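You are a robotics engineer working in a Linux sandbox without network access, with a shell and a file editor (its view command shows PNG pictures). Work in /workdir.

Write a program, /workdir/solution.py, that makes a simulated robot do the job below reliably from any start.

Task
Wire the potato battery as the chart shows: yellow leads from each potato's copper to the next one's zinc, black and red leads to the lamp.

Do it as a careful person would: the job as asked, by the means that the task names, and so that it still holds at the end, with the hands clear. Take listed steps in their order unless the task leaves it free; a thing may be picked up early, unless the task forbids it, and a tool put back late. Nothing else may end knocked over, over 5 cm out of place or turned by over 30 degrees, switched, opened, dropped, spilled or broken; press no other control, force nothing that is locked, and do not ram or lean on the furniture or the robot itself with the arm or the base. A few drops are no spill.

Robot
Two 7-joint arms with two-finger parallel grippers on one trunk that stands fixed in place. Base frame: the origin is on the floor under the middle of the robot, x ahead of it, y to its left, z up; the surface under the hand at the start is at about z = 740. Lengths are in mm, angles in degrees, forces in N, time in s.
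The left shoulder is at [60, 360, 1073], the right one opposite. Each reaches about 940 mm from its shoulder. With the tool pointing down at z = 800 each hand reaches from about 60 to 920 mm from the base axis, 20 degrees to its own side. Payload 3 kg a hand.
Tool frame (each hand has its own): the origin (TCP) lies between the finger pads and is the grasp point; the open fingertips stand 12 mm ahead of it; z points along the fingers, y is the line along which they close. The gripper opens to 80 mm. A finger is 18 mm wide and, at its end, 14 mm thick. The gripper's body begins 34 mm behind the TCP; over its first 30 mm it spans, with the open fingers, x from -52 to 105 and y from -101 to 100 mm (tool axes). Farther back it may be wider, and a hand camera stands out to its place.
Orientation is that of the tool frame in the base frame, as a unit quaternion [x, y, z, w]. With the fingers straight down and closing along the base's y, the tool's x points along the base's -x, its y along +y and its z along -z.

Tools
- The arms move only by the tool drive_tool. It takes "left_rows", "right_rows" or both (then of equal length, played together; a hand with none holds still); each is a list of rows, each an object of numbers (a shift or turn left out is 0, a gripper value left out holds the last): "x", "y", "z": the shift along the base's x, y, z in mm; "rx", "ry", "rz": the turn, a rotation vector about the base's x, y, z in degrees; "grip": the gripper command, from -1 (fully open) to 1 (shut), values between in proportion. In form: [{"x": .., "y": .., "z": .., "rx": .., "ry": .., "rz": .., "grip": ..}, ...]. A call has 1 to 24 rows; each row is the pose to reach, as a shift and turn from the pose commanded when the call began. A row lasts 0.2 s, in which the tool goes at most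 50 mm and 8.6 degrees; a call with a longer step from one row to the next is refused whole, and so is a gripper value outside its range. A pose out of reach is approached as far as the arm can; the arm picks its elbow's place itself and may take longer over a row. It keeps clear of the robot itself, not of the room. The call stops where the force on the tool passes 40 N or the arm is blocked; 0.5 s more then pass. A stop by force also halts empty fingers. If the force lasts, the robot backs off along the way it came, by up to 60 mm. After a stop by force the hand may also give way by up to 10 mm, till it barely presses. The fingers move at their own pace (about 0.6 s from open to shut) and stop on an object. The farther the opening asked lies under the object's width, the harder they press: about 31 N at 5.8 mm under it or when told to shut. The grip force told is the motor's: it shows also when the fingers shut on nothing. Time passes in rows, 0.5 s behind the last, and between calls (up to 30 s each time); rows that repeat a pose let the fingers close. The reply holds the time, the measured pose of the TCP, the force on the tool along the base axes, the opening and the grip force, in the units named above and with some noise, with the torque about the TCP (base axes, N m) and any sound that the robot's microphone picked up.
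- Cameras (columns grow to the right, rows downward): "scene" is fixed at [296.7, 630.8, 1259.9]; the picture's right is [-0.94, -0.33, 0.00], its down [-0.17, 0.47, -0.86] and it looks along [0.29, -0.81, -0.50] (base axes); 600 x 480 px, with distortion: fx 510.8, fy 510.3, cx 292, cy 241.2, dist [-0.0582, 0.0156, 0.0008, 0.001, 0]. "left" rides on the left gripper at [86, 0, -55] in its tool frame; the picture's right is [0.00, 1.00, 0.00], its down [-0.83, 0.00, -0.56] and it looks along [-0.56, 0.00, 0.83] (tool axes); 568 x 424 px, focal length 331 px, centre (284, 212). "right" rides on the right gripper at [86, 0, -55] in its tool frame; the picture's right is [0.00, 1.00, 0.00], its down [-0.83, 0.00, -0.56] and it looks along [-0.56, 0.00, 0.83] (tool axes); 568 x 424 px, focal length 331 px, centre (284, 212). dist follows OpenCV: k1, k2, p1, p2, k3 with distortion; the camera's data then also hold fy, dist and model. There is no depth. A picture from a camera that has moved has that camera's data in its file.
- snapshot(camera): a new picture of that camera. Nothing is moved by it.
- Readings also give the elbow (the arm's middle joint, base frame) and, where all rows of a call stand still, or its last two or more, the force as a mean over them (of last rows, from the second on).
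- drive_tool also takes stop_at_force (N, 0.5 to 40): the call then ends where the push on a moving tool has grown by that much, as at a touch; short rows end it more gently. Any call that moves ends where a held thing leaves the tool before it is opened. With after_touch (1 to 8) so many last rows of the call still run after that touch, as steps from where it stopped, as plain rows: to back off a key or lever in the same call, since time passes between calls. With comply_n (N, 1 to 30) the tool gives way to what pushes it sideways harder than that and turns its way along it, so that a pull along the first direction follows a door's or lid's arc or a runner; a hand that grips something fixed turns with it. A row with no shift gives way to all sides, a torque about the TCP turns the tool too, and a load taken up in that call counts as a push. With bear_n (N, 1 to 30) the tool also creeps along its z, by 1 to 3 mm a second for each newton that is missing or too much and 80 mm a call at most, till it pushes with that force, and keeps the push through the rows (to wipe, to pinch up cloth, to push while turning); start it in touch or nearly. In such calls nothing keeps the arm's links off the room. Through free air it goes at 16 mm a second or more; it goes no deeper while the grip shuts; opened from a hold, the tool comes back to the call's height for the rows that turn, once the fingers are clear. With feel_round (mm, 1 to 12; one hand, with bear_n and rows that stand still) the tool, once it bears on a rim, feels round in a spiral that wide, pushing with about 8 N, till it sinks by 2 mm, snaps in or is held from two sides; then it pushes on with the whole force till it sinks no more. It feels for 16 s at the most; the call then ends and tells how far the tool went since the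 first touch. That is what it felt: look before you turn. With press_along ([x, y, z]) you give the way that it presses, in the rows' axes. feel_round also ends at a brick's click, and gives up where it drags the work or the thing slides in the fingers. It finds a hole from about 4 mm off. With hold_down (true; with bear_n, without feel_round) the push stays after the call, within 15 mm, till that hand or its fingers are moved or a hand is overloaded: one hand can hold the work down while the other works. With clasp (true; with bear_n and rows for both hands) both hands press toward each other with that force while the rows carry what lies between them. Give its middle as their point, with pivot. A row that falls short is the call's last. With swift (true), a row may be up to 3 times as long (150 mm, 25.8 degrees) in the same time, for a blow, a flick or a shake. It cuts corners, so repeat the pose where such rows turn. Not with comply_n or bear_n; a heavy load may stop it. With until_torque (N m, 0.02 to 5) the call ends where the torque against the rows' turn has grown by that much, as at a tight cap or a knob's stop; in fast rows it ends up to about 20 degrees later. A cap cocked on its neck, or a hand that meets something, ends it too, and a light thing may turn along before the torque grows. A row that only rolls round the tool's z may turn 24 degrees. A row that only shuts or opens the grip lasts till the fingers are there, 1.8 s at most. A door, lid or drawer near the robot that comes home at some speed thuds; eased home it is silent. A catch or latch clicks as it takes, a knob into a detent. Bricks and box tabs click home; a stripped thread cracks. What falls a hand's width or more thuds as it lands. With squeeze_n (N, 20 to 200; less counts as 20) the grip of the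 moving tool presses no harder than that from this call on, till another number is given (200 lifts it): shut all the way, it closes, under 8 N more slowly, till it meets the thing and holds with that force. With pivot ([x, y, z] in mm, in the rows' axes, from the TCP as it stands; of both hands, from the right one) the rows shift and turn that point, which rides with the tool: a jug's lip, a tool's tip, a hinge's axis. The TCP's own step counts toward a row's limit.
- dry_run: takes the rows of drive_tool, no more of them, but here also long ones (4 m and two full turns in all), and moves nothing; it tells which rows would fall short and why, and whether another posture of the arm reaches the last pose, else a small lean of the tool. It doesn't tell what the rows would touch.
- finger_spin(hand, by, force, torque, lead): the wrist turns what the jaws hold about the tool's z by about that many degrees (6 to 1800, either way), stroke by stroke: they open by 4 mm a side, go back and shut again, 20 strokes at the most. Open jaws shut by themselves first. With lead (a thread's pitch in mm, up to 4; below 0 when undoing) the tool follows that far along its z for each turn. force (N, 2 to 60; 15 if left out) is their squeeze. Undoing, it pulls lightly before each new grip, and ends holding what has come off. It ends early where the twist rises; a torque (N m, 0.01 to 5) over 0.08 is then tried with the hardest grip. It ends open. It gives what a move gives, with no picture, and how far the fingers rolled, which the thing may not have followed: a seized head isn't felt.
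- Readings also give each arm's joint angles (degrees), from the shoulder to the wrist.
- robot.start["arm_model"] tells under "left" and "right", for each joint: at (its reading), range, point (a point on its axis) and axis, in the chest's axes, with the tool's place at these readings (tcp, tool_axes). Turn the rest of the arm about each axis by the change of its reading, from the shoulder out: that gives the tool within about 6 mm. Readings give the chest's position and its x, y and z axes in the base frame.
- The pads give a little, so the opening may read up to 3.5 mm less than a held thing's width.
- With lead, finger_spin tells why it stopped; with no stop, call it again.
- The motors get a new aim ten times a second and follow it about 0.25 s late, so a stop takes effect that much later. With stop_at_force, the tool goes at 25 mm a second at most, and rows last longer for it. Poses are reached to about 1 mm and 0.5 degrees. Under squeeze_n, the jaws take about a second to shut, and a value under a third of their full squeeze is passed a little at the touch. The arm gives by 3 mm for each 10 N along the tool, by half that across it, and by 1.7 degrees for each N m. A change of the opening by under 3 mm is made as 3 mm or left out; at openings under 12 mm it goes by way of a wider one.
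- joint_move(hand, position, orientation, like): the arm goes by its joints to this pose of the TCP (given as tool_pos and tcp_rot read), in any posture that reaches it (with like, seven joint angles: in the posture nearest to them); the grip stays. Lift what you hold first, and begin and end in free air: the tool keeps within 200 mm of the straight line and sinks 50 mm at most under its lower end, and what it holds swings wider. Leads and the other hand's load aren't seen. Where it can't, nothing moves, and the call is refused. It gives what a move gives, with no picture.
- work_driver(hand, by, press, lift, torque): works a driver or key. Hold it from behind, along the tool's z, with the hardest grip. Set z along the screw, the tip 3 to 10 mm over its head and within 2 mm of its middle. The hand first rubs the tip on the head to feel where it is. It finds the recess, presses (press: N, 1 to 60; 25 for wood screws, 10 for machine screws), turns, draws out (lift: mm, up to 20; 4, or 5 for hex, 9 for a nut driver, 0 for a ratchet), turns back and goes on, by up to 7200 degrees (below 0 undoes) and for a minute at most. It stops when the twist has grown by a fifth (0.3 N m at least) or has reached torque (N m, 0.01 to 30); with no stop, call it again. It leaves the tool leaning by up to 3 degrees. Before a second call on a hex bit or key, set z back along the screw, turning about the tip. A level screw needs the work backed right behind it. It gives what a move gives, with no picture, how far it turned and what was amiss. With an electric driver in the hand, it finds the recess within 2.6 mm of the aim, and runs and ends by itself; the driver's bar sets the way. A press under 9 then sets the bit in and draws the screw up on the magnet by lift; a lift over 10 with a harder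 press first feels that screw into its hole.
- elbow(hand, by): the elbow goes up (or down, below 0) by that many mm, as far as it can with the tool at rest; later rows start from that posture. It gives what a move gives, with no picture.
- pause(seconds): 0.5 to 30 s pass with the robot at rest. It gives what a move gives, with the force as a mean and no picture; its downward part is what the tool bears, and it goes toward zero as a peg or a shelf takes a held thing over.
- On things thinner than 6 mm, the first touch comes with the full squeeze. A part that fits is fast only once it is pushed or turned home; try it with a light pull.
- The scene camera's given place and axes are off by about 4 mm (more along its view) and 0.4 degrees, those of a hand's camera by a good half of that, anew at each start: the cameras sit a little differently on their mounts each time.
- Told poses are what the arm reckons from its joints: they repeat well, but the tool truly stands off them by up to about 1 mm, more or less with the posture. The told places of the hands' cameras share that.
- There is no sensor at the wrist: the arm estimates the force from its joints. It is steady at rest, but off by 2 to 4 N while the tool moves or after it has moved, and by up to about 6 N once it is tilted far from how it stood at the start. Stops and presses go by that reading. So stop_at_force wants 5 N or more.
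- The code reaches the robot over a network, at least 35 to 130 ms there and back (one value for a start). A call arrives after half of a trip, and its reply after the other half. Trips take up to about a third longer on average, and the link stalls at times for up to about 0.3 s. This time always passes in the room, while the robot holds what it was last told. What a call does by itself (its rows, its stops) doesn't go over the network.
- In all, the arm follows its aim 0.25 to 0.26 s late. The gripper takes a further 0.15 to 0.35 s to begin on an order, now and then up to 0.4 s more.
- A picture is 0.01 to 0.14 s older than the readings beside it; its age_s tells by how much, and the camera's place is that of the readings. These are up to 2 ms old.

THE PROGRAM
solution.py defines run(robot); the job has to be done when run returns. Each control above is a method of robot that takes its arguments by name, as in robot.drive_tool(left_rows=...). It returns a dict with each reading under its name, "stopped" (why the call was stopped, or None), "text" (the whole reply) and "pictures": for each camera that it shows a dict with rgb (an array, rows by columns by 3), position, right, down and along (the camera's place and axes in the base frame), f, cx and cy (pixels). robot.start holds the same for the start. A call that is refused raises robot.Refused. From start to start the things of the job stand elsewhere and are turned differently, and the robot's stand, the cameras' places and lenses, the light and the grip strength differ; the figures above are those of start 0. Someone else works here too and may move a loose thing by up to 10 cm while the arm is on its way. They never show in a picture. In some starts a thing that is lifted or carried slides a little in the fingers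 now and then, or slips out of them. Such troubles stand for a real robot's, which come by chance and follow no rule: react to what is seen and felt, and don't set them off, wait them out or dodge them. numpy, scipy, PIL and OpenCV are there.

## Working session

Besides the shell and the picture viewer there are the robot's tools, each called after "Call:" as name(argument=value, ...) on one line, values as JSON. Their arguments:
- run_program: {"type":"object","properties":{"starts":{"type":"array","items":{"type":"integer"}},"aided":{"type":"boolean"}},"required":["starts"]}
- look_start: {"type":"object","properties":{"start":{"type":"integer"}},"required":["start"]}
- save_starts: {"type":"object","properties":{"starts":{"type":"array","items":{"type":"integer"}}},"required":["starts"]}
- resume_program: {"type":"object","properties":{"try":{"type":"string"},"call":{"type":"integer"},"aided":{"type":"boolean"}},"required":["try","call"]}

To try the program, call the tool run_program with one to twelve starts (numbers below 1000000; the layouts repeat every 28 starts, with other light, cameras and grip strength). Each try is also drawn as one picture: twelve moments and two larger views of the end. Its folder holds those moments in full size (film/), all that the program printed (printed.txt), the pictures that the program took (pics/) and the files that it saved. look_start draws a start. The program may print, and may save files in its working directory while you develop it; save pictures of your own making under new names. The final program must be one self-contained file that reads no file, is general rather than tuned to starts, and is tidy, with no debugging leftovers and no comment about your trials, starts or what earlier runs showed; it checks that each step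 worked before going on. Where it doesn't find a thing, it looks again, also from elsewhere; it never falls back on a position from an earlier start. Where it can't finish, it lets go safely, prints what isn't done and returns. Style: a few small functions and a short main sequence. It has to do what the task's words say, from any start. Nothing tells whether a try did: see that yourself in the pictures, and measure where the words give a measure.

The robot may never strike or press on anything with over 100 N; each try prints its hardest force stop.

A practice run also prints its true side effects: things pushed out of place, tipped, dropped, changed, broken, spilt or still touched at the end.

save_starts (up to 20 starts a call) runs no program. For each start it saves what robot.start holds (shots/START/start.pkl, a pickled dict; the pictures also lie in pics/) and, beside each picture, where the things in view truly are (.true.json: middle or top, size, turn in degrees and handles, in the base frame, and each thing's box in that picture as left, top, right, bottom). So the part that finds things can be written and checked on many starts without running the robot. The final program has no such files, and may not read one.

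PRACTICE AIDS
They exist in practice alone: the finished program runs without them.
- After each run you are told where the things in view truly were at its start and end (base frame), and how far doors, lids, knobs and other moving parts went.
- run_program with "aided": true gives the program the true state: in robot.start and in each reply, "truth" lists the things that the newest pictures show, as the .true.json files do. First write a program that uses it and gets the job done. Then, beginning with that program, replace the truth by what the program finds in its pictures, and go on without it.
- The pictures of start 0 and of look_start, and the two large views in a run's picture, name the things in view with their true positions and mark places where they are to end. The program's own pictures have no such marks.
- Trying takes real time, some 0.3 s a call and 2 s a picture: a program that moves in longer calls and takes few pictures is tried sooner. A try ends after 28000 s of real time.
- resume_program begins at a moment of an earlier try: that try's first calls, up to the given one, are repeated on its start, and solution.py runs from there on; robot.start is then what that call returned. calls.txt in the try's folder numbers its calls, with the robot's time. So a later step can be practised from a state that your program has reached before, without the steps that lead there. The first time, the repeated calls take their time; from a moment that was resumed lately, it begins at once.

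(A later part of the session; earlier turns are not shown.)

```bash
cd /workdir && cat src/50_plugs.py src/55_hanging.py src/60_layout.py
```

```text
# ---------------------------------------------------------------- plugs

@kept
def plug_map(picture, kind):
    """From 0 to 1: how much each pixel has the colour of such a plug's body."""
    def near(warm, yellow, warm_spread, yellow_spread):
        return np.exp(-(((picture.warm - warm) / warm_spread) ** 2 + ((picture.yellow - yellow) / yellow_spread) ** 2) ** 2 / 2)

    if kind == "copper":
        return near(0.58, 0.62, 0.22, 0.3) * np.clip((picture.light - 3.5) / 0.4, 0, 1)
    if kind == "red":
        return near(1.0, 0.05, 0.42, 0.22)
    if kind == "black":
        return near(0, 0, 0.15, 0.15) * np.clip((4.55 - picture.light) / 0.35, 0, 1)
    return near(0, 0, 0.09, 0.09) * np.clip((picture.light - 3.9) / 0.3, 0, 1)


class Plug:
    """A plug as seen: the middle of its body, its axis (towards the tip) and how well it fits the pictures.

    A copper plug also has the direction of its strip's width; for round pins that is zero.
    """

    def __init__(self, kind, middle, axis, score=0.0, strip=np.zeros(3)):
        self.kind, self.middle, self.axis, self.score, self.strip, self.colour = kind, middle, axis, score, strip, None

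    def at(self, along):
        return self.middle + np.multiply.outer(along, self.axis)

    def in_tool(self, pose):
        return Plug(self.kind, (self.middle - pose[0]) @ pose[1], self.axis @ pose[1], self.score, self.strip @ pose[1])

    def clamped(self):
        """The plug, given in a tool's axes, as the closed pads align it."""
        return Plug(self.kind, self.middle * [1, 0, 1], unit(self.axis * [1, 0, 1]), self.score, self.strip)

    def in_room(self, pose):
        return Plug(self.kind, pose[0] + pose[1] @ self.middle, pose[1] @ self.axis, self.score, pose[1] @ self.strip)


def outline_of_body():
    """Points round the body's outline: along its axis (-1 to 1), across it, and on its end faces' rims."""
    rim = np.radians([15, 35, 55, 125, 145, 165])
    sides = [(along, across, 0) for along in np.linspace(-0.8, 0.8, 5) for across in (-1, 1)]
    return np.array(sides + [(end, np.cos(a), end * np.sin(a)) for end in (-1, 1) for a in rim])


OUTLINE = outline_of_body()


def plug_fit(picture, colour, middles, axes, blur):
    """How well each pose explains one picture, and how much of it the picture shows."""
    view = middles - picture.eye
    gap = blur * np.linalg.norm(view[0]) / picture.f
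    across = unit(np.cross(axes, view))
    rim = np.cross(across, axes) * -np.sign((axes * view).sum(1))[:, None]
    basis = np.stack([axes, across, rim], 1)

    def pixels(local):
        return picture.project(middles[:, None] + np.asarray(local, float) @ basis)

    def contrast(a, b):
        return np.tanh(np.linalg.norm(sample(picture.log, a) - sample(picture.log, b), axis=-1) / 0.5)

    size = np.array([BODY / 2, RADIUS, RADIUS])
    inner, outer, core = pixels(OUTLINE * (size - gap)), pixels(OUTLINE * (size + gap)), pixels(OUTLINE * size * 0.55)
    pin, left, right = (pixels([(BODY / 2 + along, off, 0) for along in (6, 9, 12, 15)]) for off in (0, -5, 5))
    sleeve = pixels([(-BODY / 2 - along, off, 0) for along in (2, 5) for off in (-1.5, 1.5)])
    edge = contrast(inner, outer) + sample(colour, inner) - 0.7 * sample(colour, outer) + 0.5 * sample(colour, core)
    ends = 0.3 * np.minimum(contrast(pin, left), contrast(pin, right)).mean(1) + 0.15 * sample(colour, sleeve).mean(1)
    shown = sample(picture.clear, outer)
    return ((edge * shown).mean(1) + ends * shown.mean(1)) / 2.5, shown.mean(1)


def search(scores, poses, blurs):
    """Draws ever narrower round the best poses (middle and axis); returns the very best and its score."""
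    draw = np.random.default_rng(0).normal
    for blur in blurs:
        poses[:, 3:] = unit(poses[:, 3:])
        score = scores(poses, blur)
        best = poses[np.argsort(-score)[:30]]
        alike = best * np.where(best[:, 3:] @ best[0, 3:] < 0, -1, 1)[:, None] ** [0, 0, 0, 1, 1, 1]
        scatter = np.linalg.cholesky(np.cov(alike.T) + np.diag(np.repeat([0.1, 0.005], 3) ** 2))
        drawn = best[np.minimum(np.abs(draw(size=280) * 10), 29).astype(int)] + 0.7 * draw(size=(280, 6)) @ scatter.T
        poses = np.r_[best, drawn, best * [1, 1, 1, -1, -1, -1]]
    return best[0, :3], best[0, 3:], score.max()


def scattered(middle, axis, spread, lean):
    shifts, leans = np.random.default_rng(1).normal(size=(2, 1200, 3))
    return np.c_[middle + shifts * spread, axis + leans * lean]


def likeness(pictures, kind, middles, axes, blur):
    fits = np.array([plug_fit(picture, plug_map(picture, kind), middles, axes, blur) for picture in pictures])
    return fits[:, 0].sum(0) / np.maximum(fits[:, 1].sum(0), 0.7 * len(pictures))


def fit_plug(pictures, kind, middle, axis, spread, lean):
    """The pose near a guess that explains the pictures' colours best."""
    def scores(poses, blur):
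        return likeness(pictures, kind, poses[:, :3], poses[:, 3:], blur) - (poses[:, 3:] @ axis < 0)

    return Plug(kind, *search(scores, scattered(middle, axis, spread, lean), np.geomspace(np.clip(spread, 1.5, 3.5), 1.2, 9)))


def fit_at_end(pictures, kind, end, along):
    """The plug at a cord's end, where the cord may be kinked."""
    def scores(poses, blur):
        return likeness(pictures, kind, poses[:, :3], poses[:, 3:], blur) - (poses[:, 3:] @ along < -0.1)

    fits = []
    for lean, offsets in ((0.3, [21]), (0.7, [21]), (0.35, [8, -5, -17])):
        poses = scattered(end, along, 4.0, lean)
        poses[:, :3] += np.resize(offsets, (len(poses), 1)) * unit(poses[:, 3:])
        fits.append(search(scores, poses, np.geomspace(3.5, 1.2, 9)))
    return Plug(kind, *max(fits, key=lambda fit: fit[2]))


@functools.lru_cache
def sharp_edges(kind, from_behind):
    """Points on a plug's edges with their outward normals: along the axis, across it, and towards the far front rim."""
    def arc(along, radius, side, degrees):
        return [(along, radius * c, radius * s, 0.72 * s, c, 0.72 * s)
                for c, s in zip(np.cos(np.radians(degrees)), side * np.sin(np.radians(degrees)))]

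    def flanks(alongs, radius):
        return [(along, side * radius, 0, 0, side, 0) for along in alongs for side in (-1, 1)]

    rows = flanks(np.linspace(-9, 11, 5), RADIUS) + arc(13, RADIUS, 1, (25, 45, 65, 115, 135, 155))
    rows += arc(-12.3, 6.3, -1, (20, 35, 50, 130, 145, 160))
    if from_behind:
        rows += arc(-12, 6.3, 1, (45, 75, 105, 135)) + arc(-20.1, 2.4, -1, (20, 45, 135, 160)) + flanks([-18.6], 2.6)
    else:
        rows += arc(13, RADIUS, -1, range(30, 151, 20))
    rows += [(REACH, across, 1.8 * (kind == "copper"), 0.72, 0, 0.72) for across in (-0.3, -0.1, 0.1, 0.3)]
    return np.array(rows + flanks((22, 25.5), 1.7) * (kind != "copper"))


def sharpness(picture, kind, poses, blur):
    """How strongly a close picture changes across the edges of a plug in each pose."""
    middles, axes = poses[:, :3], poses[:, 3:]
    view = middles - picture.eye
    gap, from_behind = blur * np.linalg.norm(view[0]) / picture.f, bool(axes[0] @ view[0] > 0)
    across, edges = unit(np.cross(axes, view)), sharp_edges(kind, from_behind)
    basis = np.stack([axes, across, np.cross(across, axes) * (-1 if from_behind else 1)], 1)
    inner, outer = (picture.lookup(picture.log, middles[:, None] + (edges[:, :3] + k * gap * edges[:, 3:]) @ basis) for k in (-1, 1))
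    step = np.linalg.norm(inner - outer, axis=-1)
    return (step / (step + 0.3)).mean(1)


def sharpen(pictures, plug):
    """The plug's pose, made exact by its edges in close pictures."""
    def scores(poses, blur):
        return np.mean([sharpness(picture, plug.kind, poses, blur) for picture in pictures], 0) - (poses[:, 3:] @ plug.axis < 0.9)

    return Plug(plug.kind, *search(scores, scattered(plug.middle, plug.axis, 1.2, 0.08), np.geomspace(2.5, 0.9, 10)))


def fit_held(picture, pose, plug):
    """A plug between the pads, in the tool's axes; it may have slid or swivelled there from where it was."""
    position, R = pose
    grey = np.exp(-((picture.warm / 0.16) ** 2 + (picture.yellow / 0.16) ** 2) ** 2 / 2)
    colour = grey if plug.kind in ("zinc", "black") else np.clip(picture.warm / 0.2 - 0.75, 0, 1)
    inside = np.r_[box_points((-12, -4, 4), (-4.5, 4.5), [0]), box_points([-12], (-3.5, 3.5), (-4, 4)), box_points((-15, -18), (-2, 2), [0])]

    def scores(poses, blur):
        middles, axes = position + poses[:, :3] @ R.T, poses[:, 3:] @ R.T
        basis = np.stack([axes, np.broadcast_to(R[:, 1], axes.shape), np.cross(axes, R[:, 1])], 1)
        filled = picture.lookup(colour, middles[:, None] + inside @ basis).mean(1)
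        skew = 0.004 * poses[:, 1] ** 2 + 12 * poses[:, 4] ** 2 + (poses[:, 3:] @ plug.axis < 0.6)
        return sharpness(picture, plug.kind, np.c_[middles, axes], blur) + 0.4 * (filled - 1) - skew

    def unmoved(poses, blur):
        change = (poses - np.r_[plug.middle, plug.axis]) * [1, 0, 1, 33, 0, 33]
        return scores(poses, blur) + 0.055 - 0.01 * (change ** 2).sum(1)

    fits = []
    for judge, swivel, spread in ((unmoved, 0, 0.8), (scores, 0, 1.5), (scores, 0, 4.0), (scores, -16, 3.0), (scores, 16, 3.0)):
        M = turn(Y, swivel)
        poses = scattered(M @ plug.middle, M @ plug.axis, [spread, 0.6, spread], [0.03 * spread, 0.005, 0.03 * spread])
        fits.append(search(judge, poses, np.geomspace(2.2, 0.9, 10)))
    return Plug(plug.kind, *max(fits, key=lambda fit: fit[2]), plug.strip)


def blob_map(picture, kind, distance):
    """Peaks at 1 in the middle of patches that have a plug's colour and are at least as wide."""
    colour, size = plug_map(picture, kind), 3.5 * picture.f / distance
    return (cv2.GaussianBlur(colour, (0, 0), size) - cv2.GaussianBlur(colour, (0, 0), 4 * size)) * 1.6 * picture.clear


# ---------------------------------------------------------------- what hangs in the air

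def hanging_cord(pictures, colour, top):
    """Points along the cord of one colour that hangs from a point; the pictures look along y."""
    maps, found = [cord_map(picture, colour) for picture in pictures], []
    for picture, image in zip(pictures, maps):
        rays = picture.ray(crest_pixels(image))[:, None]
        points = picture.eye + rays * (top[1] + np.arange(-90.0, 90)[:, None] - picture.eye[1]) / rays[..., 1:2]
        score = np.min([other.lookup(seen, points) for other, seen in zip(pictures, maps)], 0)
        score *= (np.abs(points[..., 0] - top[0]) < 90) & (np.abs(points[..., 2] - top[2] + 230) < 200)
        found.append(points[np.arange(len(points)), score.argmax(1)][score.max(1) > 0.45])
    return thin_out(np.concatenate(found))


def hanging_plugs(pictures, cord, kinds):
    """The plugs at a hanging cord's lower ends, the lowest first."""
    ends = [point for point, group in zip(cord, cKDTree(cord).query_ball_point(cord, 9.0)) if point[2] <= cord[group, 2].min()]
    plugs = []
    for end, kind in itertools.product(sorted(ends, key=lambda point: point[2])[:5], kinds):
        plug = fit_at_end(pictures, kind, end, -Z)
        if plug.score > 0.6:
            plugs.append(plug)
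    distinct = [plug for plug in plugs if all(np.linalg.norm(plug.middle - other.middle) > 10 or other.score <= plug.score for other in plugs)]
    return sorted(distinct, key=lambda plug: plug.middle[2])


def strip_direction(pictures, plug):
    """The direction of a copper strip's width, from how wide it looks in each picture."""
    first = unit(np.cross(plug.axis, X))
    options = np.array([turn(plug.axis, roll) @ first for roll in range(0, 180, 2)])
    offsets, shifts, score = np.arange(-8, 8.1, 0.2), np.arange(-1.2, 1.25, 0.1)[:, None], 0
    for picture in pictures:
        across = unit(np.cross(plug.axis, plug.middle - picture.eye))
        patch = picture.lookup(picture.log, plug.at(BODY / 2 + np.arange(7.0, 14, 0.5))[:, None] + offsets[:, None] * across)
        step = np.pad(np.linalg.norm(np.median(patch[:, 4:] - patch[:, :-4], 0), axis=1), 2)
        warm, yellow = patch[..., 0] - patch[..., 1], patch[..., 1] - patch[..., 2]
        copper = np.cumsum(np.median(np.clip((warm - 0.28) / 0.15, -1, 1) * (yellow > warm / 4), 0))
        facing = np.abs(options @ across)
        half = 3.55 * facing + 0.7 * np.sqrt(1 - facing ** 2)
        edges = sum(np.interp(shifts + side * half, offsets, step / (step + 0.25) + side * 0.07 * copper) for side in (-1, 1))
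        score = score + (edges - 0.2 * shifts ** 2).max(0)
    return options[score.argmax()]


# ---------------------------------------------------------------- what lies on the table

def survey(rig, middle):
    """Overlapping pictures of the whole table, taken by both hands."""
    pictures = []
    for row, (x, lean) in enumerate(((-200, 20), (-110, 15), (-20, 28))):
        for column in range(4)[::(-1) ** row]:
            goals = {}
            for hand, first in (("left", 455), ("right", 25)):
                eye = middle + [x, first - 135 * min(column, 3 - (hand == "left")) - 45 * (row % 2), 275]
                goals[hand] = rig.within_reach(hand, viewpoint(eye, eye + turn(Y, -lean) @ -Z, -X))
            rig.move(goals)
            pictures += [rig.look(hand) for hand in HANDS if column < 3 or hand == "right"]
    return pictures


def directions(points):
    """Each cord point's direction, and whether the cord runs evenly on both sides of it."""
    along, even = np.zeros((len(points), 3)), np.zeros(len(points), bool)
    for i, group in enumerate(cKDTree(points).query_ball_point(points, 11.0)):
        middle = points[group].mean(0)
        spread, axes = np.linalg.eigh((points[group] - middle).T @ (points[group] - middle))
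        along[i] = axes[:, 2]
        even[i] = spread[2] > 0.88 * (spread.sum() + 1) and np.linalg.norm(points[i] - middle) < 2.5
    return along, even


def cord_ends(points):
    """The places where traced cords end, each with its outward direction."""
    ends = []
    for point, group in zip(points, cKDTree(points).query_ball_point(points, 14.0)):
        outward = point - points[group].mean(0)
        last = np.linalg.norm(outward) > 4 and ((points[group] - point) @ unit(outward)).max() < 0.8
        if last and all(np.linalg.norm(point - end) > 8 for end, _ in ends):
            ends.append((point, unit(outward)))
    return ends


class Layout:
    """The cords and plugs that a survey shows."""

    def __init__(self, pictures, scenery):
        self.pictures, self.scenery, self.plugs = pictures, scenery, []
        self.cords = {colour: trace_cords(pictures, scenery, colour) for colour in COLOURS}
        self.find_racked()
        for kind in ("copper", "red", "black"):
            self.find_lying(kind)
        bodies = cKDTree(np.reshape([plug.at(np.arange(-10.0, 32, 3)) for plug in self.plugs], (-1, 3)))
        self.cords = {colour: points[bodies.query(points)[0] > RADIUS] for colour, points in self.cords.items()}

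    def views(self, point):
        return sorted((p for p in self.pictures if self.scenery.shows(p, point)), key=lambda p: np.linalg.norm(p.eye - point))[:6]

    def is_new(self, point):
        return len(self.views(point)) > 1 and all(np.linalg.norm(point - plug.middle) > 11 for plug in self.plugs)

    def standing(self, hole, kind):
        """The upright plug in or over a hole that fits the pictures best."""
        middles = hole + box_points((-1.5, 0, 1.5), (-1.5, 0, 1.5), BODY / 2 + np.arange(-2.0, 16))
        scores = likeness(self.views(hole + BODY * Z) or self.pictures, kind, middles, np.tile(-Z, (len(middles), 1)), 1.2)
        return Plug(kind, middles[scores.argmax()], -Z, scores.max())

    def is_empty(self, hole, kind):
        """Whether the pictures show the bare hole, or nothing like a plug in it."""
        sightings = sum(find_hole(p, hole, 2.5) is not None for p in self.pictures if self.scenery.shows(p, hole + 2 * Z))
        return sightings > 3 or self.standing(hole, kind).score < 0.4

    def find_racked(self):
        for hole in self.scenery.rack_holes:
            plug = max((self.standing(hole, kind) for kind in ("copper", "red", "black", "zinc")), key=lambda plug: plug.score)
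            if plug.score > 0.6:
                self.plugs.append(self.with_cord(plug, [-1]))

    def find_lying(self, kind):
        maps = [blob_map(picture, kind, 330) for picture in self.pictures]
        peaks = [np.argwhere((image >= cv2.dilate(image, np.ones((11, 11)))) & (image > 0.55))[:, ::-1] for image in maps]
        points, scores = sweep(self.pictures, maps, peaks, self.scenery, np.arange(5.0, 75, 2), 0)
        tried = []
        for point in points[np.argsort(-scores)][:np.sum(scores > 0.45)]:
            if len(tried) < 16 and all(np.linalg.norm(point - other) > 8 for other in tried) and self.is_new(point):
                tried.append(point)
                plug = fit_plug(self.views(point), kind, point, np.zeros(3), 2.0, 1.0)
                if plug.score > (0.87 if kind == "black" else 0.8) and abs(plug.axis[2]) < 0.8 and self.is_new(plug.middle):
                    self.plugs.append(self.with_cord(plug, (-1, 1)))

    def find_zinc(self, colour, wanted):
        """Grey plugs look much like the table, so they are sought only at those ends of the cords where one is wanted."""
        fits = [fit_at_end(self.views(end), "zinc", end, outward) for end, outward in cord_ends(self.cords[colour])
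                if wanted(end) and self.is_new(end + 21 * outward)]
        for plug in sorted(fits, key=lambda plug: -plug.score):
            if plug.score > 0.65 and abs(plug.axis[2]) < 0.8 and self.is_new(plug.middle):
                round_it = plug.at(np.linspace(-11, 11, 6))[:, None] + np.outer((-8, -4, 4, 8), unit(np.cross(plug.axis, Z)))
                plug.score -= 0.5 * np.mean([p.lookup(cord_map(p, "yellow"), round_it).max(1) for p in self.views(plug.middle)])
                if plug.score > 0.67:
                    self.plugs.append(self.with_cord(plug, (-1, 1), [colour]))

    def with_cord(self, plug, ends, colours=None):
        """The plug, turned so that its cord is behind it, with the cord's colour noted."""
        def evidence(colour, end):
            stub = np.mean([p.lookup(cv2.dilate(cord_map(p, colour), np.ones((3, 3))), plug.at(end * np.array([22.0, 25.0, 28.0])))
                            for p in self.views(plug.middle)])
            beyond = np.sum(np.linalg.norm(self.cords[colour] - plug.at(end * 45.0), axis=1) < 14)
            return stub * (0.4 + 0.6 * min(beyond / 4, 1))

        colours = colours or (["yellow", LAMP_LEAD[plug.kind]] if plug.kind in LAMP_LEAD else [plug.kind])
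        plug.colour, end = max(itertools.product(colours, ends), key=lambda option: evidence(*option))
        if len(colours) > 1 and evidence(plug.colour, end) < 0.1:
            plug.colour = None
        plug.axis = -end * plug.axis
        return plug

    def busyness(self, points):
        """How much the pictures vary round each point; bare surfaces are even."""
        seen = np.array([np.where(self.scenery.shows(p, points), p.lookup(edge_map(p), points), np.inf) for p in self.pictures])
        return np.minimum(np.sort(seen, 0)[1], 1.0)


@kept
def edge_map(picture):
    smooth = cv2.GaussianBlur(picture.log, (0, 0), 1.0)
    return cv2.morphologyEx(smooth, cv2.MORPH_GRADIENT, np.ones((5, 5))).max(2)
```

```bash
cd /workdir && cat src/70_grasp.py src/75_take.py
```

```text
# ---------------------------------------------------------------- choosing a grasp

HOUSING = np.r_[box_points((-19, 0, 19), np.linspace(-97, 97, 17), [-34]), box_points((-24, 24), (-100, 0, 100), [-100]),
                box_points((-50, -36), (-16, 0, 16), (-50, -85)), box_points((70, 86, 103), (-13, 0, 13), [-44]),
                box_points((35, 52), [0], [-65]), box_points((-44, 44), (-30, 30), (-110, -200))]


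def finger_points(opening):
    half = np.r_[box_points((-9, 0, 9), opening / 2 + np.array([0, 7, 14]), [12]), box_points((-9, 9), [opening / 2 + 14], [-8]),
                 box_points((-9, 9), [opening / 2 + 21], [-17]), box_points((-9, 9), [opening / 2 + 27], [-27])]
    return np.r_[half, half * [1, -1, 1], box_points((-9, 9), [0], [12])]


class Grasp:
    """A way to take a lead: by a plug, or else by its cord at the target point."""

    def __init__(self, target, plug, position, R, opening, cost):
        self.target, self.plug, self.position, self.R, self.opening, self.cost = target, plug, position, R, opening, cost
        self.ready = False


class GraspFinder:
    """Tries hand poses round the plugs and cords of a layout against the scenery."""
    TILTS = [(turn(Y, pitch) @ turn(X, lean), 0.4 * abs(pitch) + 0.7 * abs(lean))
             for pitch in (0, -4, 4, -10, 10, -20, 20) for lean in (0, -4, 4, -10, 10, -20, 20)]
    # Where the target lies between the pads (aside, ahead), and what that costs.
    HOLDS = {"standing": [(0, 7, 0)], "cord": [(0, 6, 0), (0, 8.5, 1.5), (0, 10.6, 3)], "across": [(0, 3, 0), (0, 6.3, 1.5), (0, 8, 3)],
             "lengthwise": [(aside, 8.5, 4 * abs(aside)) for aside in (0, -4, 4, -8, 8, -12, 12)]}

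    def __init__(self, layout, seated):
        self.layout, self.scenery, self.seated = layout, layout.scenery, np.reshape(seated, (-1, 3))
        heights = self.scenery.with_posts(list(self.seated + (BODY + 22) * Z) + [plug.middle + 8 * Z for plug in layout.plugs if plug.axis[2] < -0.8])
        self.tight, self.wide = (cv2.dilate(heights, cv2.getStructuringElement(cv2.MORPH_ELLIPSE, (size, size))) for size in (3, 7))
        self.bare = cv2.dilate(self.scenery.heights, np.ones((2, 2)))
        self.loose = [plug for plug in layout.plugs if all(np.linalg.norm(plug.at(BODY / 2) - hole) > 12 for hole in self.seated)]

    def poses(self, target, along, plug, skews=(0, -25, 25, -45, 45)):
        """The best free pose for each way of turning the hand round a target."""
        standing = abs(along[2]) > 0.8
        heading = np.degrees(np.arctan2(along[1], along[0]))
        for skew, side in itertools.product(range(-75, 91, 15) if standing else skews, (0, 180)):
            off = 0 if standing else np.radians(abs(skew))
            opening = min(18 * abs(np.tan(off)) + (13 if plug else 3) / abs(np.cos(off)) + (8 if plug else 10), 66)
            holds = self.HOLDS["standing" if standing else "cord" if not plug else "across" if off < 1 else "lengthwise"]
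            options = list(itertools.product(self.TILTS[:1] if standing else self.TILTS, holds))
            Rs = frame(-Z, turn(Z, heading + skew + side) @ X) @ np.array([M for (M, _), _ in options])
            places = target - np.einsum("nij,nj->ni", Rs, [(aside, 0, depth) for _, (aside, depth, _) in options])
            fingers = self.clearance(places, Rs, finger_points(opening), self.bare if standing else self.tight)
            housing, margin = (self.clearance(places, Rs, HOUSING, heights) for heights in (self.tight, self.wide))
            costs = [tilt[1] + hold[2] for tilt, hold in options] + 2 * np.clip(6 - margin, 0, 5) + 50 * (margin < 1) + 35 * off + 40 * (off > 1)
            costs = np.where((fingers > -0.4) & (housing > 1), costs, np.inf)
            best = costs.argmin()
            if np.isfinite(costs[best]):
                yield Grasp(target, plug, places[best], Rs[best], opening, costs[best])

    def clearance(self, places, Rs, points, heights):
        points = places[:, None] + points @ Rs.transpose(0, 2, 1)
        return (points[..., 2] - self.scenery.height(points, heights)).min(1)

    def resting(self, point, radius):
        """The point, set onto the surface where it is nearly on it."""
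        floor = self.scenery.height(point) + radius
        return np.r_[point[:2], floor if point[2] < floor + 1.5 else point[2]]

    def plug_grasps(self, colour):
        """Grasps across the plugs' bodies; where there is little room for that, also from tip to sleeve."""
        for plug in (plug for plug in self.loose if plug.colour == colour):
            grasps = list(self.poses(self.resting(plug.middle, RADIUS), plug.axis, plug))
            if all(grasp.cost > 70 for grasp in grasps) and abs(plug.axis[2]) < 0.4:
                grasps += self.poses(self.resting(plug.at((TIP - SLEEVE) / 2), RADIUS), plug.axis, plug, (-60, 60, -70, 70, -80, 80, 90))
            for grasp in grasps:
                grasp.cost += (plug.kind == "zinc") * (30 + 2000 * max(0.78 - plug.score, 0)) - 150 * (plug.axis[2] < -0.8)
                yield grasp

    def free_end_grasps(self, plug):
        """Grasps on or next to one plug; best are those at its shoulder with its tip towards the camera."""
        for along in (10, 7, 0):
            for grasp in self.poses(self.resting(plug.at(along), RADIUS), plug.axis, plug):
                grasp.ready = along > 0 and grasp.R[:, 0] @ plug.axis > 0.8
                grasp.cost += 10 - along + 150 * (not grasp.ready)
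                yield grasp
        points = self.layout.cords[plug.colour]
        along, even = directions(points)
        for i in np.flatnonzero(even & (cord_distance(points, [plug.at(-24)], 4.5) < 60))[::3]:
            for grasp in self.poses(self.resting(points[i], 1.5), along[i], None):
                grasp.cost += 220
                yield grasp

    def maybe_wired(self, points, before):
        """Which cord points a wired lead could reach, and that did not lie there before the wiring began."""
        in_reach = cKDTree(self.seated + (BODY + SLEEVE) * Z).query(points, 2)[0].sum(1) < CORD
        moved = cKDTree(before).query(points)[0] > 4
        return in_reach & np.array([moved[group].mean() > 0.3 for group in cKDTree(points).query_ball_point(points, 15.0)], bool)

    def cord_grasps(self, colour, before):
        """Grasps on the cords, best near a lead's end; short pieces and what may be wired already are in doubt."""
        points = self.layout.cords[colour]
        along, even = directions(points)
        to_end = cord_distance(points, [plug.at(-24) for plug in self.loose if plug.colour == colour])
        to_wired = cord_distance(points, self.seated + (BODY + SLEEVE + 6) * Z)
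        doubt = 150 * (piece_sizes(points) < 20) + self.maybe_wired(points, before) * np.where(to_end < 70, 100, 500) * (colour == "yellow")
        usable = np.flatnonzero(even & (np.abs(along[:, 2]) < 0.7) & (to_wired > np.minimum(2 * to_end, 200)))
        for i in usable[np.unique(points[usable] // 8, axis=0, return_index=True)[1]]:
            target = self.resting(points[i], 1.5)
            from_end = min(to_end[i], abs(CORD - to_end[i])) if np.isfinite(to_end[i]) else 90
            for grasp in list(self.poses(target, along[i], None)) or self.poses(target, along[i], None, (-60, 60, -69, 69)):
                grasp.cost += 30 + 0.7 * max(from_end - 50, 0) + 10 * (target[2] < self.scenery.height(target) + 3) + doubt[i]
                yield grasp

    def crowding(self, grasp):
        """What else would come between or under the fingers."""
        def count(points, reach):
            x, y, z = np.abs((points - grasp.position) @ grasp.R - [0, 0, -20]).T
            return np.sum((x < 11) & (y < grasp.opening / 2 + reach) & (z < 34))

        cords = np.concatenate(list(self.layout.cords.values()))
        own = np.linalg.norm(cords - grasp.target, axis=1) < (8 if grasp.plug else 0)
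        if not grasp.plug:
            own = cord_distance(cords, [grasp.target], 4.5) < 20
        plugs = np.reshape([plug.at(np.arange(-18.0, 31, 4)) for plug in self.loose if plug is not grasp.plug], (-1, 3))
        soles = grasp.position + box_points((-6, 0, 6), np.outer((-1, 1), grasp.opening / 2 + np.array([4, 11])).ravel(), [10]) @ grasp.R.T
        busy = np.clip(self.layout.busyness(soles) / 0.2 - 1, 0, 1).mean()
        return 70 * (count(cords[~own], 0) > 1) + 25 * (count(cords[~own], 14) > 1) + 300 * (count(plugs, 19) > 0) + 50 * busy

    def urgency(self, targets, colour):
        """Leads near the potatoes get harder to take as the plugs go in, so they come first; above all those behind the board."""
        points = self.layout.cords[colour]
        x, y, _ = self.scenery.board.local(points).T
        behind = points[cord_distance(points, points[(x > 100) & (x < 160) & (np.abs(y - 20) < 170)]) < 150]
        x, y, _ = self.scenery.board.local(targets).T
        near = np.select([(np.abs(y) > 235) | (x > 190), x > 60, x > -110], [0, 70, 50], 15)
        return near + 170 * (cKDTree(behind).query(targets)[0] < 35)

    def ranked(self, found, colour, failures):
        """The grasps, best first; places where one failed come late."""
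        for grasp, urgency in zip(found, self.urgency(np.reshape([grasp.target for grasp in found], (-1, 3)), colour)):
            grasp.cost += sum(cost * (np.linalg.norm(grasp.target - place) < reach) for place, reach, cost in failures) - urgency
        found = sorted(found, key=lambda grasp: grasp.cost)[:400]
        for grasp in found:
            grasp.cost += self.crowding(grasp)
        return sorted(found, key=lambda grasp: grasp.cost)


def cord_distance(points, ends, reach=7.0):
    """Each point's distance along the cords from the nearest of the ends."""
    gaps, nearest = cKDTree(points).query(np.reshape(ends, (-1, 3)))
    if not np.any(gaps < 14):
        return np.full(len(points), np.inf)
    return csgraph.dijkstra(links(points, reach), indices=nearest[gaps < 14], min_only=True)


# ---------------------------------------------------------------- getting ready

def rest(hand):
    return np.array([360.0, 530 * SIDE[hand], 1070]), frame(-Z, -X)


def find_board(rig):
    """The middle of the potatoes, looked for from one place after another."""
    for shift in ([0, 0, 0], [100, 0, 30], [0, 150, 30], [0, -150, 30], [-80, 0, 30]):
        eyes = {"left": np.array([430.0, 100, 1160]) + shift, "right": np.array([430.0, -260, 1160]) + shift}
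        rig.move({hand: viewpoint(eye, eye + [110, -40 * SIDE[hand], -420], -X) for hand, eye in eyes.items()})
        middle = rough_board([rig.look(hand) for hand in HANDS])
        if middle is not None:
            return middle
    raise Setback("the board was not seen")


def circle_board(rig, hand, middle):
    """Pictures of the potatoes from several sides, for the camera's calibration."""
    side, pictures = SIDE[hand], []
    rig.move({OTHER[hand]: rest(OTHER[hand])})
    for bearing, radius in ((120, 60), (75, 170), (30, 30), (140, 40), (215, 150)):
        outward, target = turn(Z, side * bearing) @ X, middle + 30 * side * Y
        rig.move({hand: rig.within_reach(hand, viewpoint(target + radius * outward + 230 * Z, target + 20 * outward, outward))})
        pictures.append(rig.look(hand))
    return pictures


def get_ready(rig, aside):
    """Calibrates the cameras and maps what stands on the table; the views are set aside by some way."""
    middle = find_board(rig)
    overview = survey(rig, middle + aside * Y)
    pictures = overview + [picture for hand in HANDS for picture in circle_board(rig, hand, middle + aside * Y)]
    board, rig.correction = calibrate(pictures, middle)
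    rig.tint = {hand: tint_of([p for p in pictures if p.hand == hand], board) for hand in HANDS}
    for picture in pictures:
        picture.tint = rig.tint[picture.hand]
    return Scenery(board, overview)


# ---------------------------------------------------------------- taking a lead up

def way_to(rig, scenery, hand, position, R):
    """The stations on the way from rest to a pose over the table: the hand turns well clear of chart and wall."""
    above = np.r_[position[:2], scenery.table + 320]
    clear = above - X * max(scenery.board.local(above)[0] - 70, 0)
    return [rig.within_reach(hand, (clear, R)), rig.within_reach(hand, (above, R)), (position + 70 * Z, R), (position, R)]


def choose_grasp(rig, scenery, grasps, handicap):
    """The best grasp that one of the arms can make."""
    options = [(grasp.cost + handicap[hand] + max(stretch - 740, 0), grasp, hand)
               for grasp in grasps for hand in HANDS if (stretch := rig.stretch(hand, (grasp.position, grasp.R))) < 790]
    for _, grasp, hand in sorted(options, key=lambda option: option[0])[:80]:
        if rig.can_go(hand, way_to(rig, scenery, hand, grasp.position, grasp.R)):
            return grasp, hand
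    raise Setback("no way was found to take hold of a lead")


def creep(rig, hand, goal, step, limit):
    """Goes straight to a point in short steps; tells whether it got there without meeting a force."""
    position, R = rig.aim[hand]
    count = int(np.linalg.norm(goal - position) / step) + 1
    for part in np.array_split(np.linspace(position, goal, count + 1)[1:], (count - 1) // 24 + 1):
        if rig.drive({hand: [(point, R) for point in part]}, stop_at_force=limit):
            return False
    return True


def still_there(picture, grasp, colour):
    """Whether a close picture shows the plug or the cord where the survey had it."""
    if grasp.plug:
        return picture.lookup(plug_map(picture, grasp.plug.kind), grasp.plug.at(np.array([-8.0, 0, 8]))).mean() > 0.3
    return picture.lookup(cv2.dilate(cord_map(picture, colour), np.ones((11, 11))), grasp.target) > 0.3


def close_on(rig, scenery, hand, grasp, colour):
    """Brings a hand down on a lead and closes it."""
    rig.grip(hand, grasp.opening)
    for station in way_to(rig, scenery, hand, grasp.position, grasp.R)[:-1]:
        rig.move({hand: station})
    if not still_there(rig.look(hand), grasp, colour):
        raise Setback("the lead is no longer where it was seen")
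    if creep(rig, hand, grasp.position + 8 * Z, 20, 8):
        creep(rig, hand, grasp.position - (0 if grasp.plug else 0.7) * Z, 1.0, 18)
    if rig.state["stopped"]:
        rep(rig, hand, 'down %s' % (rig.pose(hand)[0] - grasp.position))  # dev
        raise Setback("the hand met something above the lead")
    try:
        width = rig.grip(hand, 0)
        note(rig, 'closed', width, rig.force(hand))  # dev
        if not (2 < width < max(grasp.opening - 10, 16) if grasp.plug else width < 5):
            raise Setback(f"the fingers missed their aim (they are {width} mm apart)")
    except Setback:
        rig.grip(hand, grasp.opening)
        raise


def lift(rig, scenery, hand):
    """Raises a lead gently; one that is caught somewhere is set down again."""
    position, R = rig.aim[hand]
    x, y, _ = scenery.board.local(position)
    top = scenery.board.point([np.clip(x, -120, 110), max(y, -370), 400 - POTATO_TOP])
    for goal in (position + 60 * Z, rig.within_reach(hand, (top, R))[0]):
        if not creep(rig, hand, goal, 20, 7):
            rep(rig, hand, 'lift')  # dev
            rig.look(hand)  # dev
            for station in (position + 60 * Z, position + 25 * Z):
                creep(rig, hand, station, 20, 10)
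            release(rig, scenery, hand)
            raise Setback("the lead got caught or slipped as it was lifted")
        rig.look(hand)  # dev


def release(rig, scenery, hand):
    """Lets go and draws back; above the plugs the fingers open wide, so that no cord stays hanging on them."""
    if rig.shut[hand] or rig.width(hand) < 10:
        rig.grip(hand, rig.width(hand) + 12)
    rig.shift(hand, max(scenery.table + 100 - rig.aim[hand][0][2], 5) * Z, 15)
    rig.grip(hand, 80)
    rig.shift(hand, 45 * Z, 20)


def park(rig, scenery, hand, cords):
    """Lays the lead in a hand out straight on the emptiest strip at that hand's end of the table."""
    things = scenery.board.local(np.r_[cords, np.repeat(scenery.rack_holes, 8, 0)])
    strips = np.arange(380, 441, 10) if hand == "left" else np.arange(-325, -386, -10)
    y = min(strips, key=lambda y: np.exp(-((things[:, 1] - y) / 35) ** 2).sum())
    hold_up(rig, scenery, hand)
    R = rest(hand)[1]
    for x, height in ((-100, 480), (-100, 310), (10, 150)):
        rig.move({hand: (scenery.board.point([x, y, height - POTATO_TOP]), R)}, 25)
    spot = rig.within_reach(hand, (scenery.board.point([130, y, 48 - POTATO_TOP]), R))[0]
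    creep(rig, hand, spot, 20, 8)
    release(rig, scenery, hand)
    return spot


def lay_in_front(rig, scenery, hand, anchor):
    """Sets down the free end of a lead that is plugged in at the anchor, on the table in front of the board."""
    position, R = rig.aim[hand]
    y = np.clip(scenery.board.local(anchor)[1] + 30 * SIDE[hand], -150, 210)
    over, spot = scenery.board.point([(-120, y, 120), (-150, y, 48 - POTATO_TOP)])
    rig.move({hand: (np.r_[position[:2], max(position[2], over[2])], R)}, 25)
    rig.move({hand: (over, rest(hand)[1])}, 25)
    creep(rig, hand, spot, 20, 8)
    release(rig, scenery, hand)
    return spot
```

```bash
cd /workdir && cat src/80_pass.py src/85_insert.py
```

```text
# ---------------------------------------------------------------- passing a lead between the hands

def hang_point(scenery, hand):
    return np.array([np.clip(scenery.board.middle[0] + 40, 510, 580), 70 * SIDE[hand], scenery.table + 590])


def sideways(hand, pitch=0.0):
    """Tool axes that point at the other hand's side, pitched down, with the camera underneath."""
    return turn(X, SIDE[hand] * pitch) @ frame(-SIDE[hand] * Y, -Z)


def upright(hand, scenery):
    """Tool axes for plugging in: fingers down, the camera on the far side from the other hand."""
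    return scenery.board.R @ frame(-Z, SIDE[hand] * Y)


def hold_up(rig, scenery, hand):
    """Lets the lead in a hand hang free over the middle of the table."""
    position, R = rig.aim[hand][0], upright(hand, scenery)
    if position[2] < scenery.table + 480:
        rig.move({hand: rig.within_reach(hand, (np.r_[position[:2], scenery.table + 520], rig.aim[hand][1]))}, 30)
    rig.move({hand: (hang_point(scenery, hand), R)}, 30)


def look_across(rig, hand, target, back, spread):
    """Three pictures of what hangs at a target, from side by side."""
    pictures = []
    for aside in (0, -spread, spread):
        rig.move({hand: (target + back * SIDE[hand] * Y + aside * X, sideways(hand))})
        pictures.append(rig.look(hand))
    return pictures


def hangs_clear(plugs, cord, top):
    """Whether the lowest of the plugs hangs well below the rest, as the end of a single lead does."""
    lowest = top[2] - plugs[0].middle[2]
    second = max([top[2] - plug.middle[2] for plug in plugs[1:] if plug.score > 0.78], default=0)
    below = (cord[:, 2] < plugs[0].middle[2] - 30) & (np.linalg.norm((cord - plugs[0].middle)[:, :2], axis=1) < 50)
    return 140 < lowest < CORD + 75 and second < max(min(lowest - 20, CORD + 80 - lowest), 80) and below.sum() < 13


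def find_hanging(rig, hand, colour, kinds):
    """The lowest plug of the lead that hangs from the other hand; where none is seen, it may still be swinging."""
    top = rig.aim[OTHER[hand]][0]
    for below, back in ((290, 220), (230, 170), (300, 160)):
        pictures = look_across(rig, hand, top - below * Z, back, 70)
        cords = {shade: hanging_cord(pictures, shade, top) for shade in COLOURS}
        plugs = hanging_plugs(pictures, cords[colour], kinds)
        note(rig, 'hang', *[v for p in plugs for v in (p.kind, p.score, (p.middle - top).round(), round(angle(p.axis, -Z)))], [len(c) for c in cords.values()])  # dev
        if any(len(cord) > 40 for shade, cord in cords.items() if shade != colour):
            raise Setback("another lead hangs on this one")
        if plugs and hangs_clear(plugs, np.concatenate(list(cords.values())), top):
            return plugs[0]
        if plugs and plugs[0].score > 0.8 and top[2] - plugs[0].middle[2] > 230:
            break
        rig.wait(1 if plugs else 20)
    raise Setback("no plug was seen hanging clear")


def side_grip(hand, plug):
    """Tool axes for taking a hanging plug from the side."""
    ahead = -SIDE[hand] * Y
    return frame(ahead - plug.axis * (ahead @ plug.axis), plug.axis)


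def best_spin(rig, hand, plug):
    """How far the other hand should turn the hanging plug for an easy grasp, with a strip edge-on."""
    def cost(spin):
        turned = plug.in_room((np.zeros(3), turn(Z, spin)))
        R = side_grip(hand, turned)
        askew, rise, roll = np.degrees(np.arcsin([abs(turned.strip @ R[:, 1]), R[2, 2], abs(R[2, 1])]))
        awkward = max(askew - 25, 0) + max(rise - 15, 0) + max(-rise - 30, 0) + 0.5 * max(roll - 25, 0)
        return 0.3 * askew + awkward + 0.1 * abs(spin) + 10 * (spin != 0)

    holder = OTHER[hand]
    position, R = rig.aim[holder]
    spins = sorted(range(-180, 180, 5), key=cost)
    return next((spin for spin in spins if rig.plan(holder, (position, turn(Z, spin) @ R))[2] > 6), 0)


def look_closely(rig, hand, plug):
    pictures = look_across(rig, hand, plug.middle, 75, 45)
    rough = fit_plug(pictures, plug.kind, plug.middle, unit(plug.axis - 0.2 * Z), 4.0, 0.3)
    plug = sharpen(pictures, rough)
    if plug.kind == "copper":
        plug.strip = strip_direction(pictures, plug)
    note(rig, 'near', plug.kind, rough.score, plug.score, plug.axis, plug.strip, true_error(rig, plug))  # dev
    if rough.score < 0.6:
        raise LostFromSight("the hanging plug was lost from sight")
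    return plug


def present(rig, hand, plug):
    """Has the hanging plug turned to suit the hand; returns it as seen from close by."""
    holder = OTHER[hand]
    for tries_left in (3, 2, 1, 0):
        plug = look_closely(rig, hand, plug)
        spin = best_spin(rig, hand, plug)
        if not spin or not tries_left:
            return plug
        note(rig, 'spin', spin)  # dev
        top, R = rig.aim[holder]
        rig.move({hand: (plug.middle + 130 * SIDE[hand] * Y, sideways(hand))})
        for part, rise in ((0.5, 15), (1, 0)):
            M = turn(Z, part * spin)
            rig.move({holder: (plug.middle + M @ (top - plug.middle) + rise * Z, M @ R)})
        rig.wait(1.5)
        plug = Plug(plug.kind, plug.middle, M @ plug.axis)


def catch(rig, hand, colour, kinds):
    """Takes the lowest hanging plug from the side, at its shoulder; returns it in the tool's axes."""
    for _ in range(4):
        rig.grip(hand, 80)
        try:
            plug = present(rig, hand, find_hanging(rig, hand, colour, kinds))
        except LostFromSight:
            continue
        R, shoulder = side_grip(hand, plug), plug.at(BODY / 2 + 0.5)
        rig.move({hand: (shoulder - 60 * R[:, 2], R)})
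        rig.grip(hand, 32)
        rig.move({hand: (shoulder, R)}, 15)
        rig.grip(hand, 0)
        if rig.has_plug(hand):
            rig.look(hand)  # dev
            return plug.in_tool((shoulder, R))
        note(rig, 'recatch', rig.width(hand))  # dev
        rig.grip(hand, 40)
        rig.move({hand: (shoulder - 80 * R[:, 2], R)})
    raise Setback("the hanging plug could not be caught")


def swing_round(rig, scenery, hand, height, offset):
    """The hand that has caught a plug tips over and goes to a height, while the other comes round to an offset from it."""
    holder = OTHER[hand]
    position, above = rig.aim[hand][0], rig.aim[holder][0] - rig.aim[hand][0]
    spans = np.linalg.norm(above), np.linalg.norm(offset)
    halfway = unit(unit(above) + unit(offset)) * min(0.8 * spans[0], spans[1])
    for part, apart in ((0.25, (halfway + 0.8 * above) * 0.55), (0.55, halfway), (1, offset)):
        station = position + part * (scenery.table + height - position[2]) * Z
        rig.move({hand: (station, sideways(hand, V_PITCH * part)), holder: (station + apart, upright(holder, scenery))}, 30)
        if not rig.has_plug(hand):
            raise Setback("the plug slipped from the fingers")


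def take_over(rig, scenery, hand):
    """The other hand lowers its end of the lead, lets go and draws back."""
    holder = OTHER[hand]
    span = 0.78 * np.linalg.norm(rig.aim[holder][0] - rig.aim[hand][0])
    apart = np.clip(span, 135, 175)
    swing_round(rig, scenery, hand, 520, apart * SIDE[holder] * Y - np.sqrt(max(span ** 2 - apart ** 2, 0)) * Z)
    rig.grip(holder, 80)
    rig.shift(holder, (260 - apart) * SIDE[holder] * Y + 50 * Z)


def grip_behind(rig, giver, held):
    """The pose in which the other hand takes the giver's plug by its rear half."""
    plug, (cosine, _, sine) = held.in_room(rig.pose(giver)), held.axis
    along = -12 - (held.middle[0] + 10.5 + 9 * abs(sine)) / cosine
    if abs(along) > 18 or cosine < 0.75:
        raise Setback("the plug has slid too far in the fingers")
    return plug.at(along), frame(plug.axis, -rig.pose(giver)[1][:, 2])


def look_from_behind(rig, hand, held):
    """Brings a hand up to the plug that the other holds; returns the plug as it sits there now."""
    giver, pictures = OTHER[hand], []
    goal, R = grip_behind(rig, giver, held)
    rig.move({hand: (goal - 150 * R[:, 2], R)})
    rig.grip(hand, 36)
    for aside in (-40, 40, 0):
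        rig.move({hand: (goal - 60 * R[:, 2] + aside * R[:, 1], R)})
        pictures.append(rig.look(hand))
    if not rig.has_plug(giver):
        raise Setback("the plug slipped from the fingers")
    plug = held.in_room(rig.pose(giver))
    rough = max((fit_plug(pictures, plug.kind, plug.middle, plug.axis, *wide) for wide in ((2.0, 0.1), (5.0, 0.3))), key=lambda fit: fit.score)
    seen = sharpen(pictures, rough).in_tool(rig.pose(giver))
    seen.axis = seen.clamped().axis
    note(rig, 'behind', rough.score, seen.score, seen.middle, seen.axis[2], true_error(rig, seen.in_room(rig.pose(giver)), rig.pose(giver)[1]))  # dev
    return seen if rough.score > 0.5 else held


def measure_strip(rig, hand, held):
    """The direction of the held copper strip's width, from both hands' pictures."""
    giver, pictures = OTHER[hand], [rig.look(hand)]
    position, R = rig.aim[giver]
    for by in (0 * X, -45 * Y, 45 * Y, -45 * X):
        rig.move({giver: (position + R @ by, R)})
        pictures.append(rig.look(giver))
    return strip_direction(pictures, sharpen(pictures[1:], held.in_room(rig.pose(hand)))) @ rig.pose(hand)[1]


def hand_over(rig, hand, held):
    """Takes the plug from the other hand, from behind and along its axis; returns it in the tool's axes."""
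    giver = OTHER[hand]
    for _ in range(3):
        held = look_from_behind(rig, hand, held)
        goal, R = grip_behind(rig, giver, held)
        rig.move({hand: (goal - 48 * R[:, 2], R)})
        rig.move({hand: (goal, R)}, 10)
        rig.grip(hand, 0)
        if rig.has_plug(hand):
            taken = held.in_room(rig.pose(giver)).in_tool(rig.pose(hand)).clamped()
            rig.grip(giver, 36)
            rig.shift(giver, 20 * R[:, 2] - 70 * rig.aim[giver][1][:, 2], 20)
            if taken.kind == "copper":
                taken.strip = measure_strip(rig, hand, taken)
            rig.shift(giver, 190 * SIDE[giver] * Y)
            note(rig, 'taken', rig.width(hand), taken.middle, taken.axis[0], taken.strip)  # dev
            return taken
        note(rig, 'regrip', rig.width(hand))  # dev
        rig.look(hand)  # dev
        rig.grip(hand, 36)
        rig.move({hand: (goal - 150 * R[:, 2], R)}, 20)
    raise Setback("the plug could not be handed over")


# ---------------------------------------------------------------- plugging in

TRIES = [(0, 0, 0), (0, 0, 0), (1.3, 0, 14), (-1.3, 0, -14), (0, 1.2, 0), (0, -1.2, 0), (2.6, 0, -28), (-2.6, 0, 28),
         (0, 0, 0), (0, 0, 48), (0, 0, -48), (0, 0, 0)]


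def plumb(hand, scenery, held):
    """Tool axes that set the held plug upright, with its strip along the slits."""
    R = upright(hand, scenery)
    R = level_with(R @ held.axis, -Z) @ R
    across, along, _ = R @ held.strip @ scenery.board.R
    return turn(Z, np.degrees(np.arctan(across / (along + 1e-9)))) @ R


def steer(rig, hand, position, R):
    """Goes to a pose and takes out what the joints' friction leaves of the error."""
    rig.move({hand: (position, R)}, 8)
    for _ in range(3):
        error = position - rig.pose(hand)[0]
        if np.linalg.norm(error * [1, 1, 0.5]) > 0.45:
            rig.shift(hand, error)


def hover(rig, hand, scenery, held, hole):
    """Holds the tip just over a hole; returns the plug as it sits in the fingers now."""
    for _ in range(3):
        R = plumb(hand, scenery, held)
        rig.move({hand: (hole + 14 * Z - R @ held.at(REACH), R)}, 15)
        before, held = held, fit_held(rig.look(hand), rig.pose(hand), held)
        note(rig, 'hold', hand, rig.width(hand), held.score, held.middle, held.axis[0], true_error(rig, held.in_room(rig.pose(hand)), rig.pose(hand)[1]))  # dev
        if not rig.has_plug(hand) or abs(held.axis[0]) > 0.33:
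            raise Setback("the plug slipped in the fingers")
        if angle(before.axis, held.axis) < 3 and np.linalg.norm(before.middle - held.middle) < 3:
            break
    return held


def sight(rig, hand, scenery, hole):
    """The hole's place as the hovering hand's camera sees it, once two findings agree."""
    find, (position, R), findings = find_hole if scenery.board.local(hole)[1] < 150 else find_socket, rig.aim[hand], [hole]
    for aside, rise in ((0, 0), (10, 6), (-10, 6), (0, 20)):
        if rise:
            rig.move({hand: (position + aside * R[:, 1] + rise * Z, R)})
        picture = rig.look(hand)
        pixel = find(picture, hole, 3.5)
        note(rig, 'sight', None if pixel is None else (picture.on_level(pixel, hole[2]) - hole) @ R)  # dev
        if pixel is not None:
            findings.append(picture.on_level(pixel, hole[2]))
            if any(np.linalg.norm(findings[-1] - other) < 1.5 for other in findings[:-1]):
                return findings[-1]
    return hole


def sweep_clear(rig, hand, touch, R, bearing):
    """Draws the tip across the hole just above the surface, to push aside a cord that lies there."""
    aside = turn(Z, bearing) @ X
    rig.move({hand: (touch + 8 * aside + 12 * Z, R)}, 8)
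    steer(rig, hand, touch + 8 * aside + 1.2 * Z, R)
    rig.shift(hand, -15 * aside, 3)


def enters(rig, hand, touch, R):
    """Presses the tip lightly down from just above where it touches; tells whether it sinks in."""
    steer(rig, hand, touch + 1.8 * Z, R)
    surface, free, sunk = rig.aim[hand][0] - 1.8 * Z, rig.force(hand), 0
    for depths in ((2, 4, 6), (8,), (10,), (12,), (14,), (16,)):
        rig.drive({hand: [(surface - depth * Z, R) for depth in depths + depths[-1:]]})
        sunk, push = touch[2] - rig.pose(hand)[0][2], (rig.force(hand) - free)[2]
        note(rig, 'probe', depths[-1], sunk, rig.force(hand) - free)  # dev
        if sunk >= 7 or push > (17 if sunk > 2.5 else 7):
            break
    return sunk >= 7


def find_way_in(rig, hand, scenery, held, hole):
    """Gets the tip into the hole, with small changes of place and roll from one try to the next."""
    for count, (ahead, aside, spin) in enumerate(TRIES):
        held = hover(rig, hand, scenery, held, hole)
        seen = sight(rig, hand, scenery, hole)
        R = turn(Z, spin * (held.kind == "copper")) @ plumb(hand, scenery, held)
        touch = seen + R @ ([ahead, aside, 0] - held.at(REACH))
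        if count:
            sweep_clear(rig, hand, touch, R, 150 * (count - 1))
        if enters(rig, hand, touch, R):
            return seen
        note(rig, 'miss')  # dev
        rig.look(hand)  # dev
        rig.move({hand: (touch + 8 * Z, R)}, 8)
    raise Setback("the plug did not enter its hole")


def push_home(rig, hand, limit):
    """Pushes straight down, giving way sideways, till the plug is heard to snap in or the force is reached."""
    snaps = rig.snaps
    for _ in range(14):
        position, R = rig.aim[hand]
        stopped = rig.drive({hand: [(position + 0.15 * rig.force(hand) * [1, 1, 0] - 2 * Z, R)] * 2})
        if stopped or rig.snaps > snaps or rig.force(hand)[2] > limit:
            break
    note(rig, 'push', rig.snaps > snaps, rig.pose(hand)[0][2], rig.force(hand))  # dev
    lowest = rig.pose(hand)[0]
    rig.drive({hand: [(lowest, R)] * 2})
    return lowest[2]


def press_sleeve(rig, hand, hole):
    """Sets the fingertips round a standing plug's sleeve and presses on its back; tells whether it is home then."""
    rig.grip(hand, 22)
    R, snaps = rig.aim[hand][1], rig.snaps
    rig.shift(hand, (hole[2] + BODY + 26 - rig.aim[hand][0][2]) * Z, 10)
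    rig.move({hand: (hole + (BODY + 26) * Z, level_with(R[:, 2], -Z) @ R)}, 10)
    rig.grip(hand, 8)
    return push_home(rig, hand, 34) < hole[2] + BODY + 13.2 or rig.snaps > snaps


def carry_to(rig, scenery, hand, hole, partner=None):
    """Brings the held plug to just above a hole; the partner hand keeps its offset."""
    R = upright(hand, scenery)
    for rise, step in ((130, 35), (20, 20)):
        goals = {hand: (hole + (GRIP_APART + TIP + rise) * Z, R)}
        if partner:
            goals[partner] = beside(rig, partner, goals[hand][0])
        rig.move(goals, step)


def beside(rig, helper, position):
    """Where the helper holds a lead's second plug while the first is plugged in."""
    return rig.within_reach(helper, (position + 150 * SIDE[helper] * Y + 130 * Z, sideways(helper, V_PITCH)))
```

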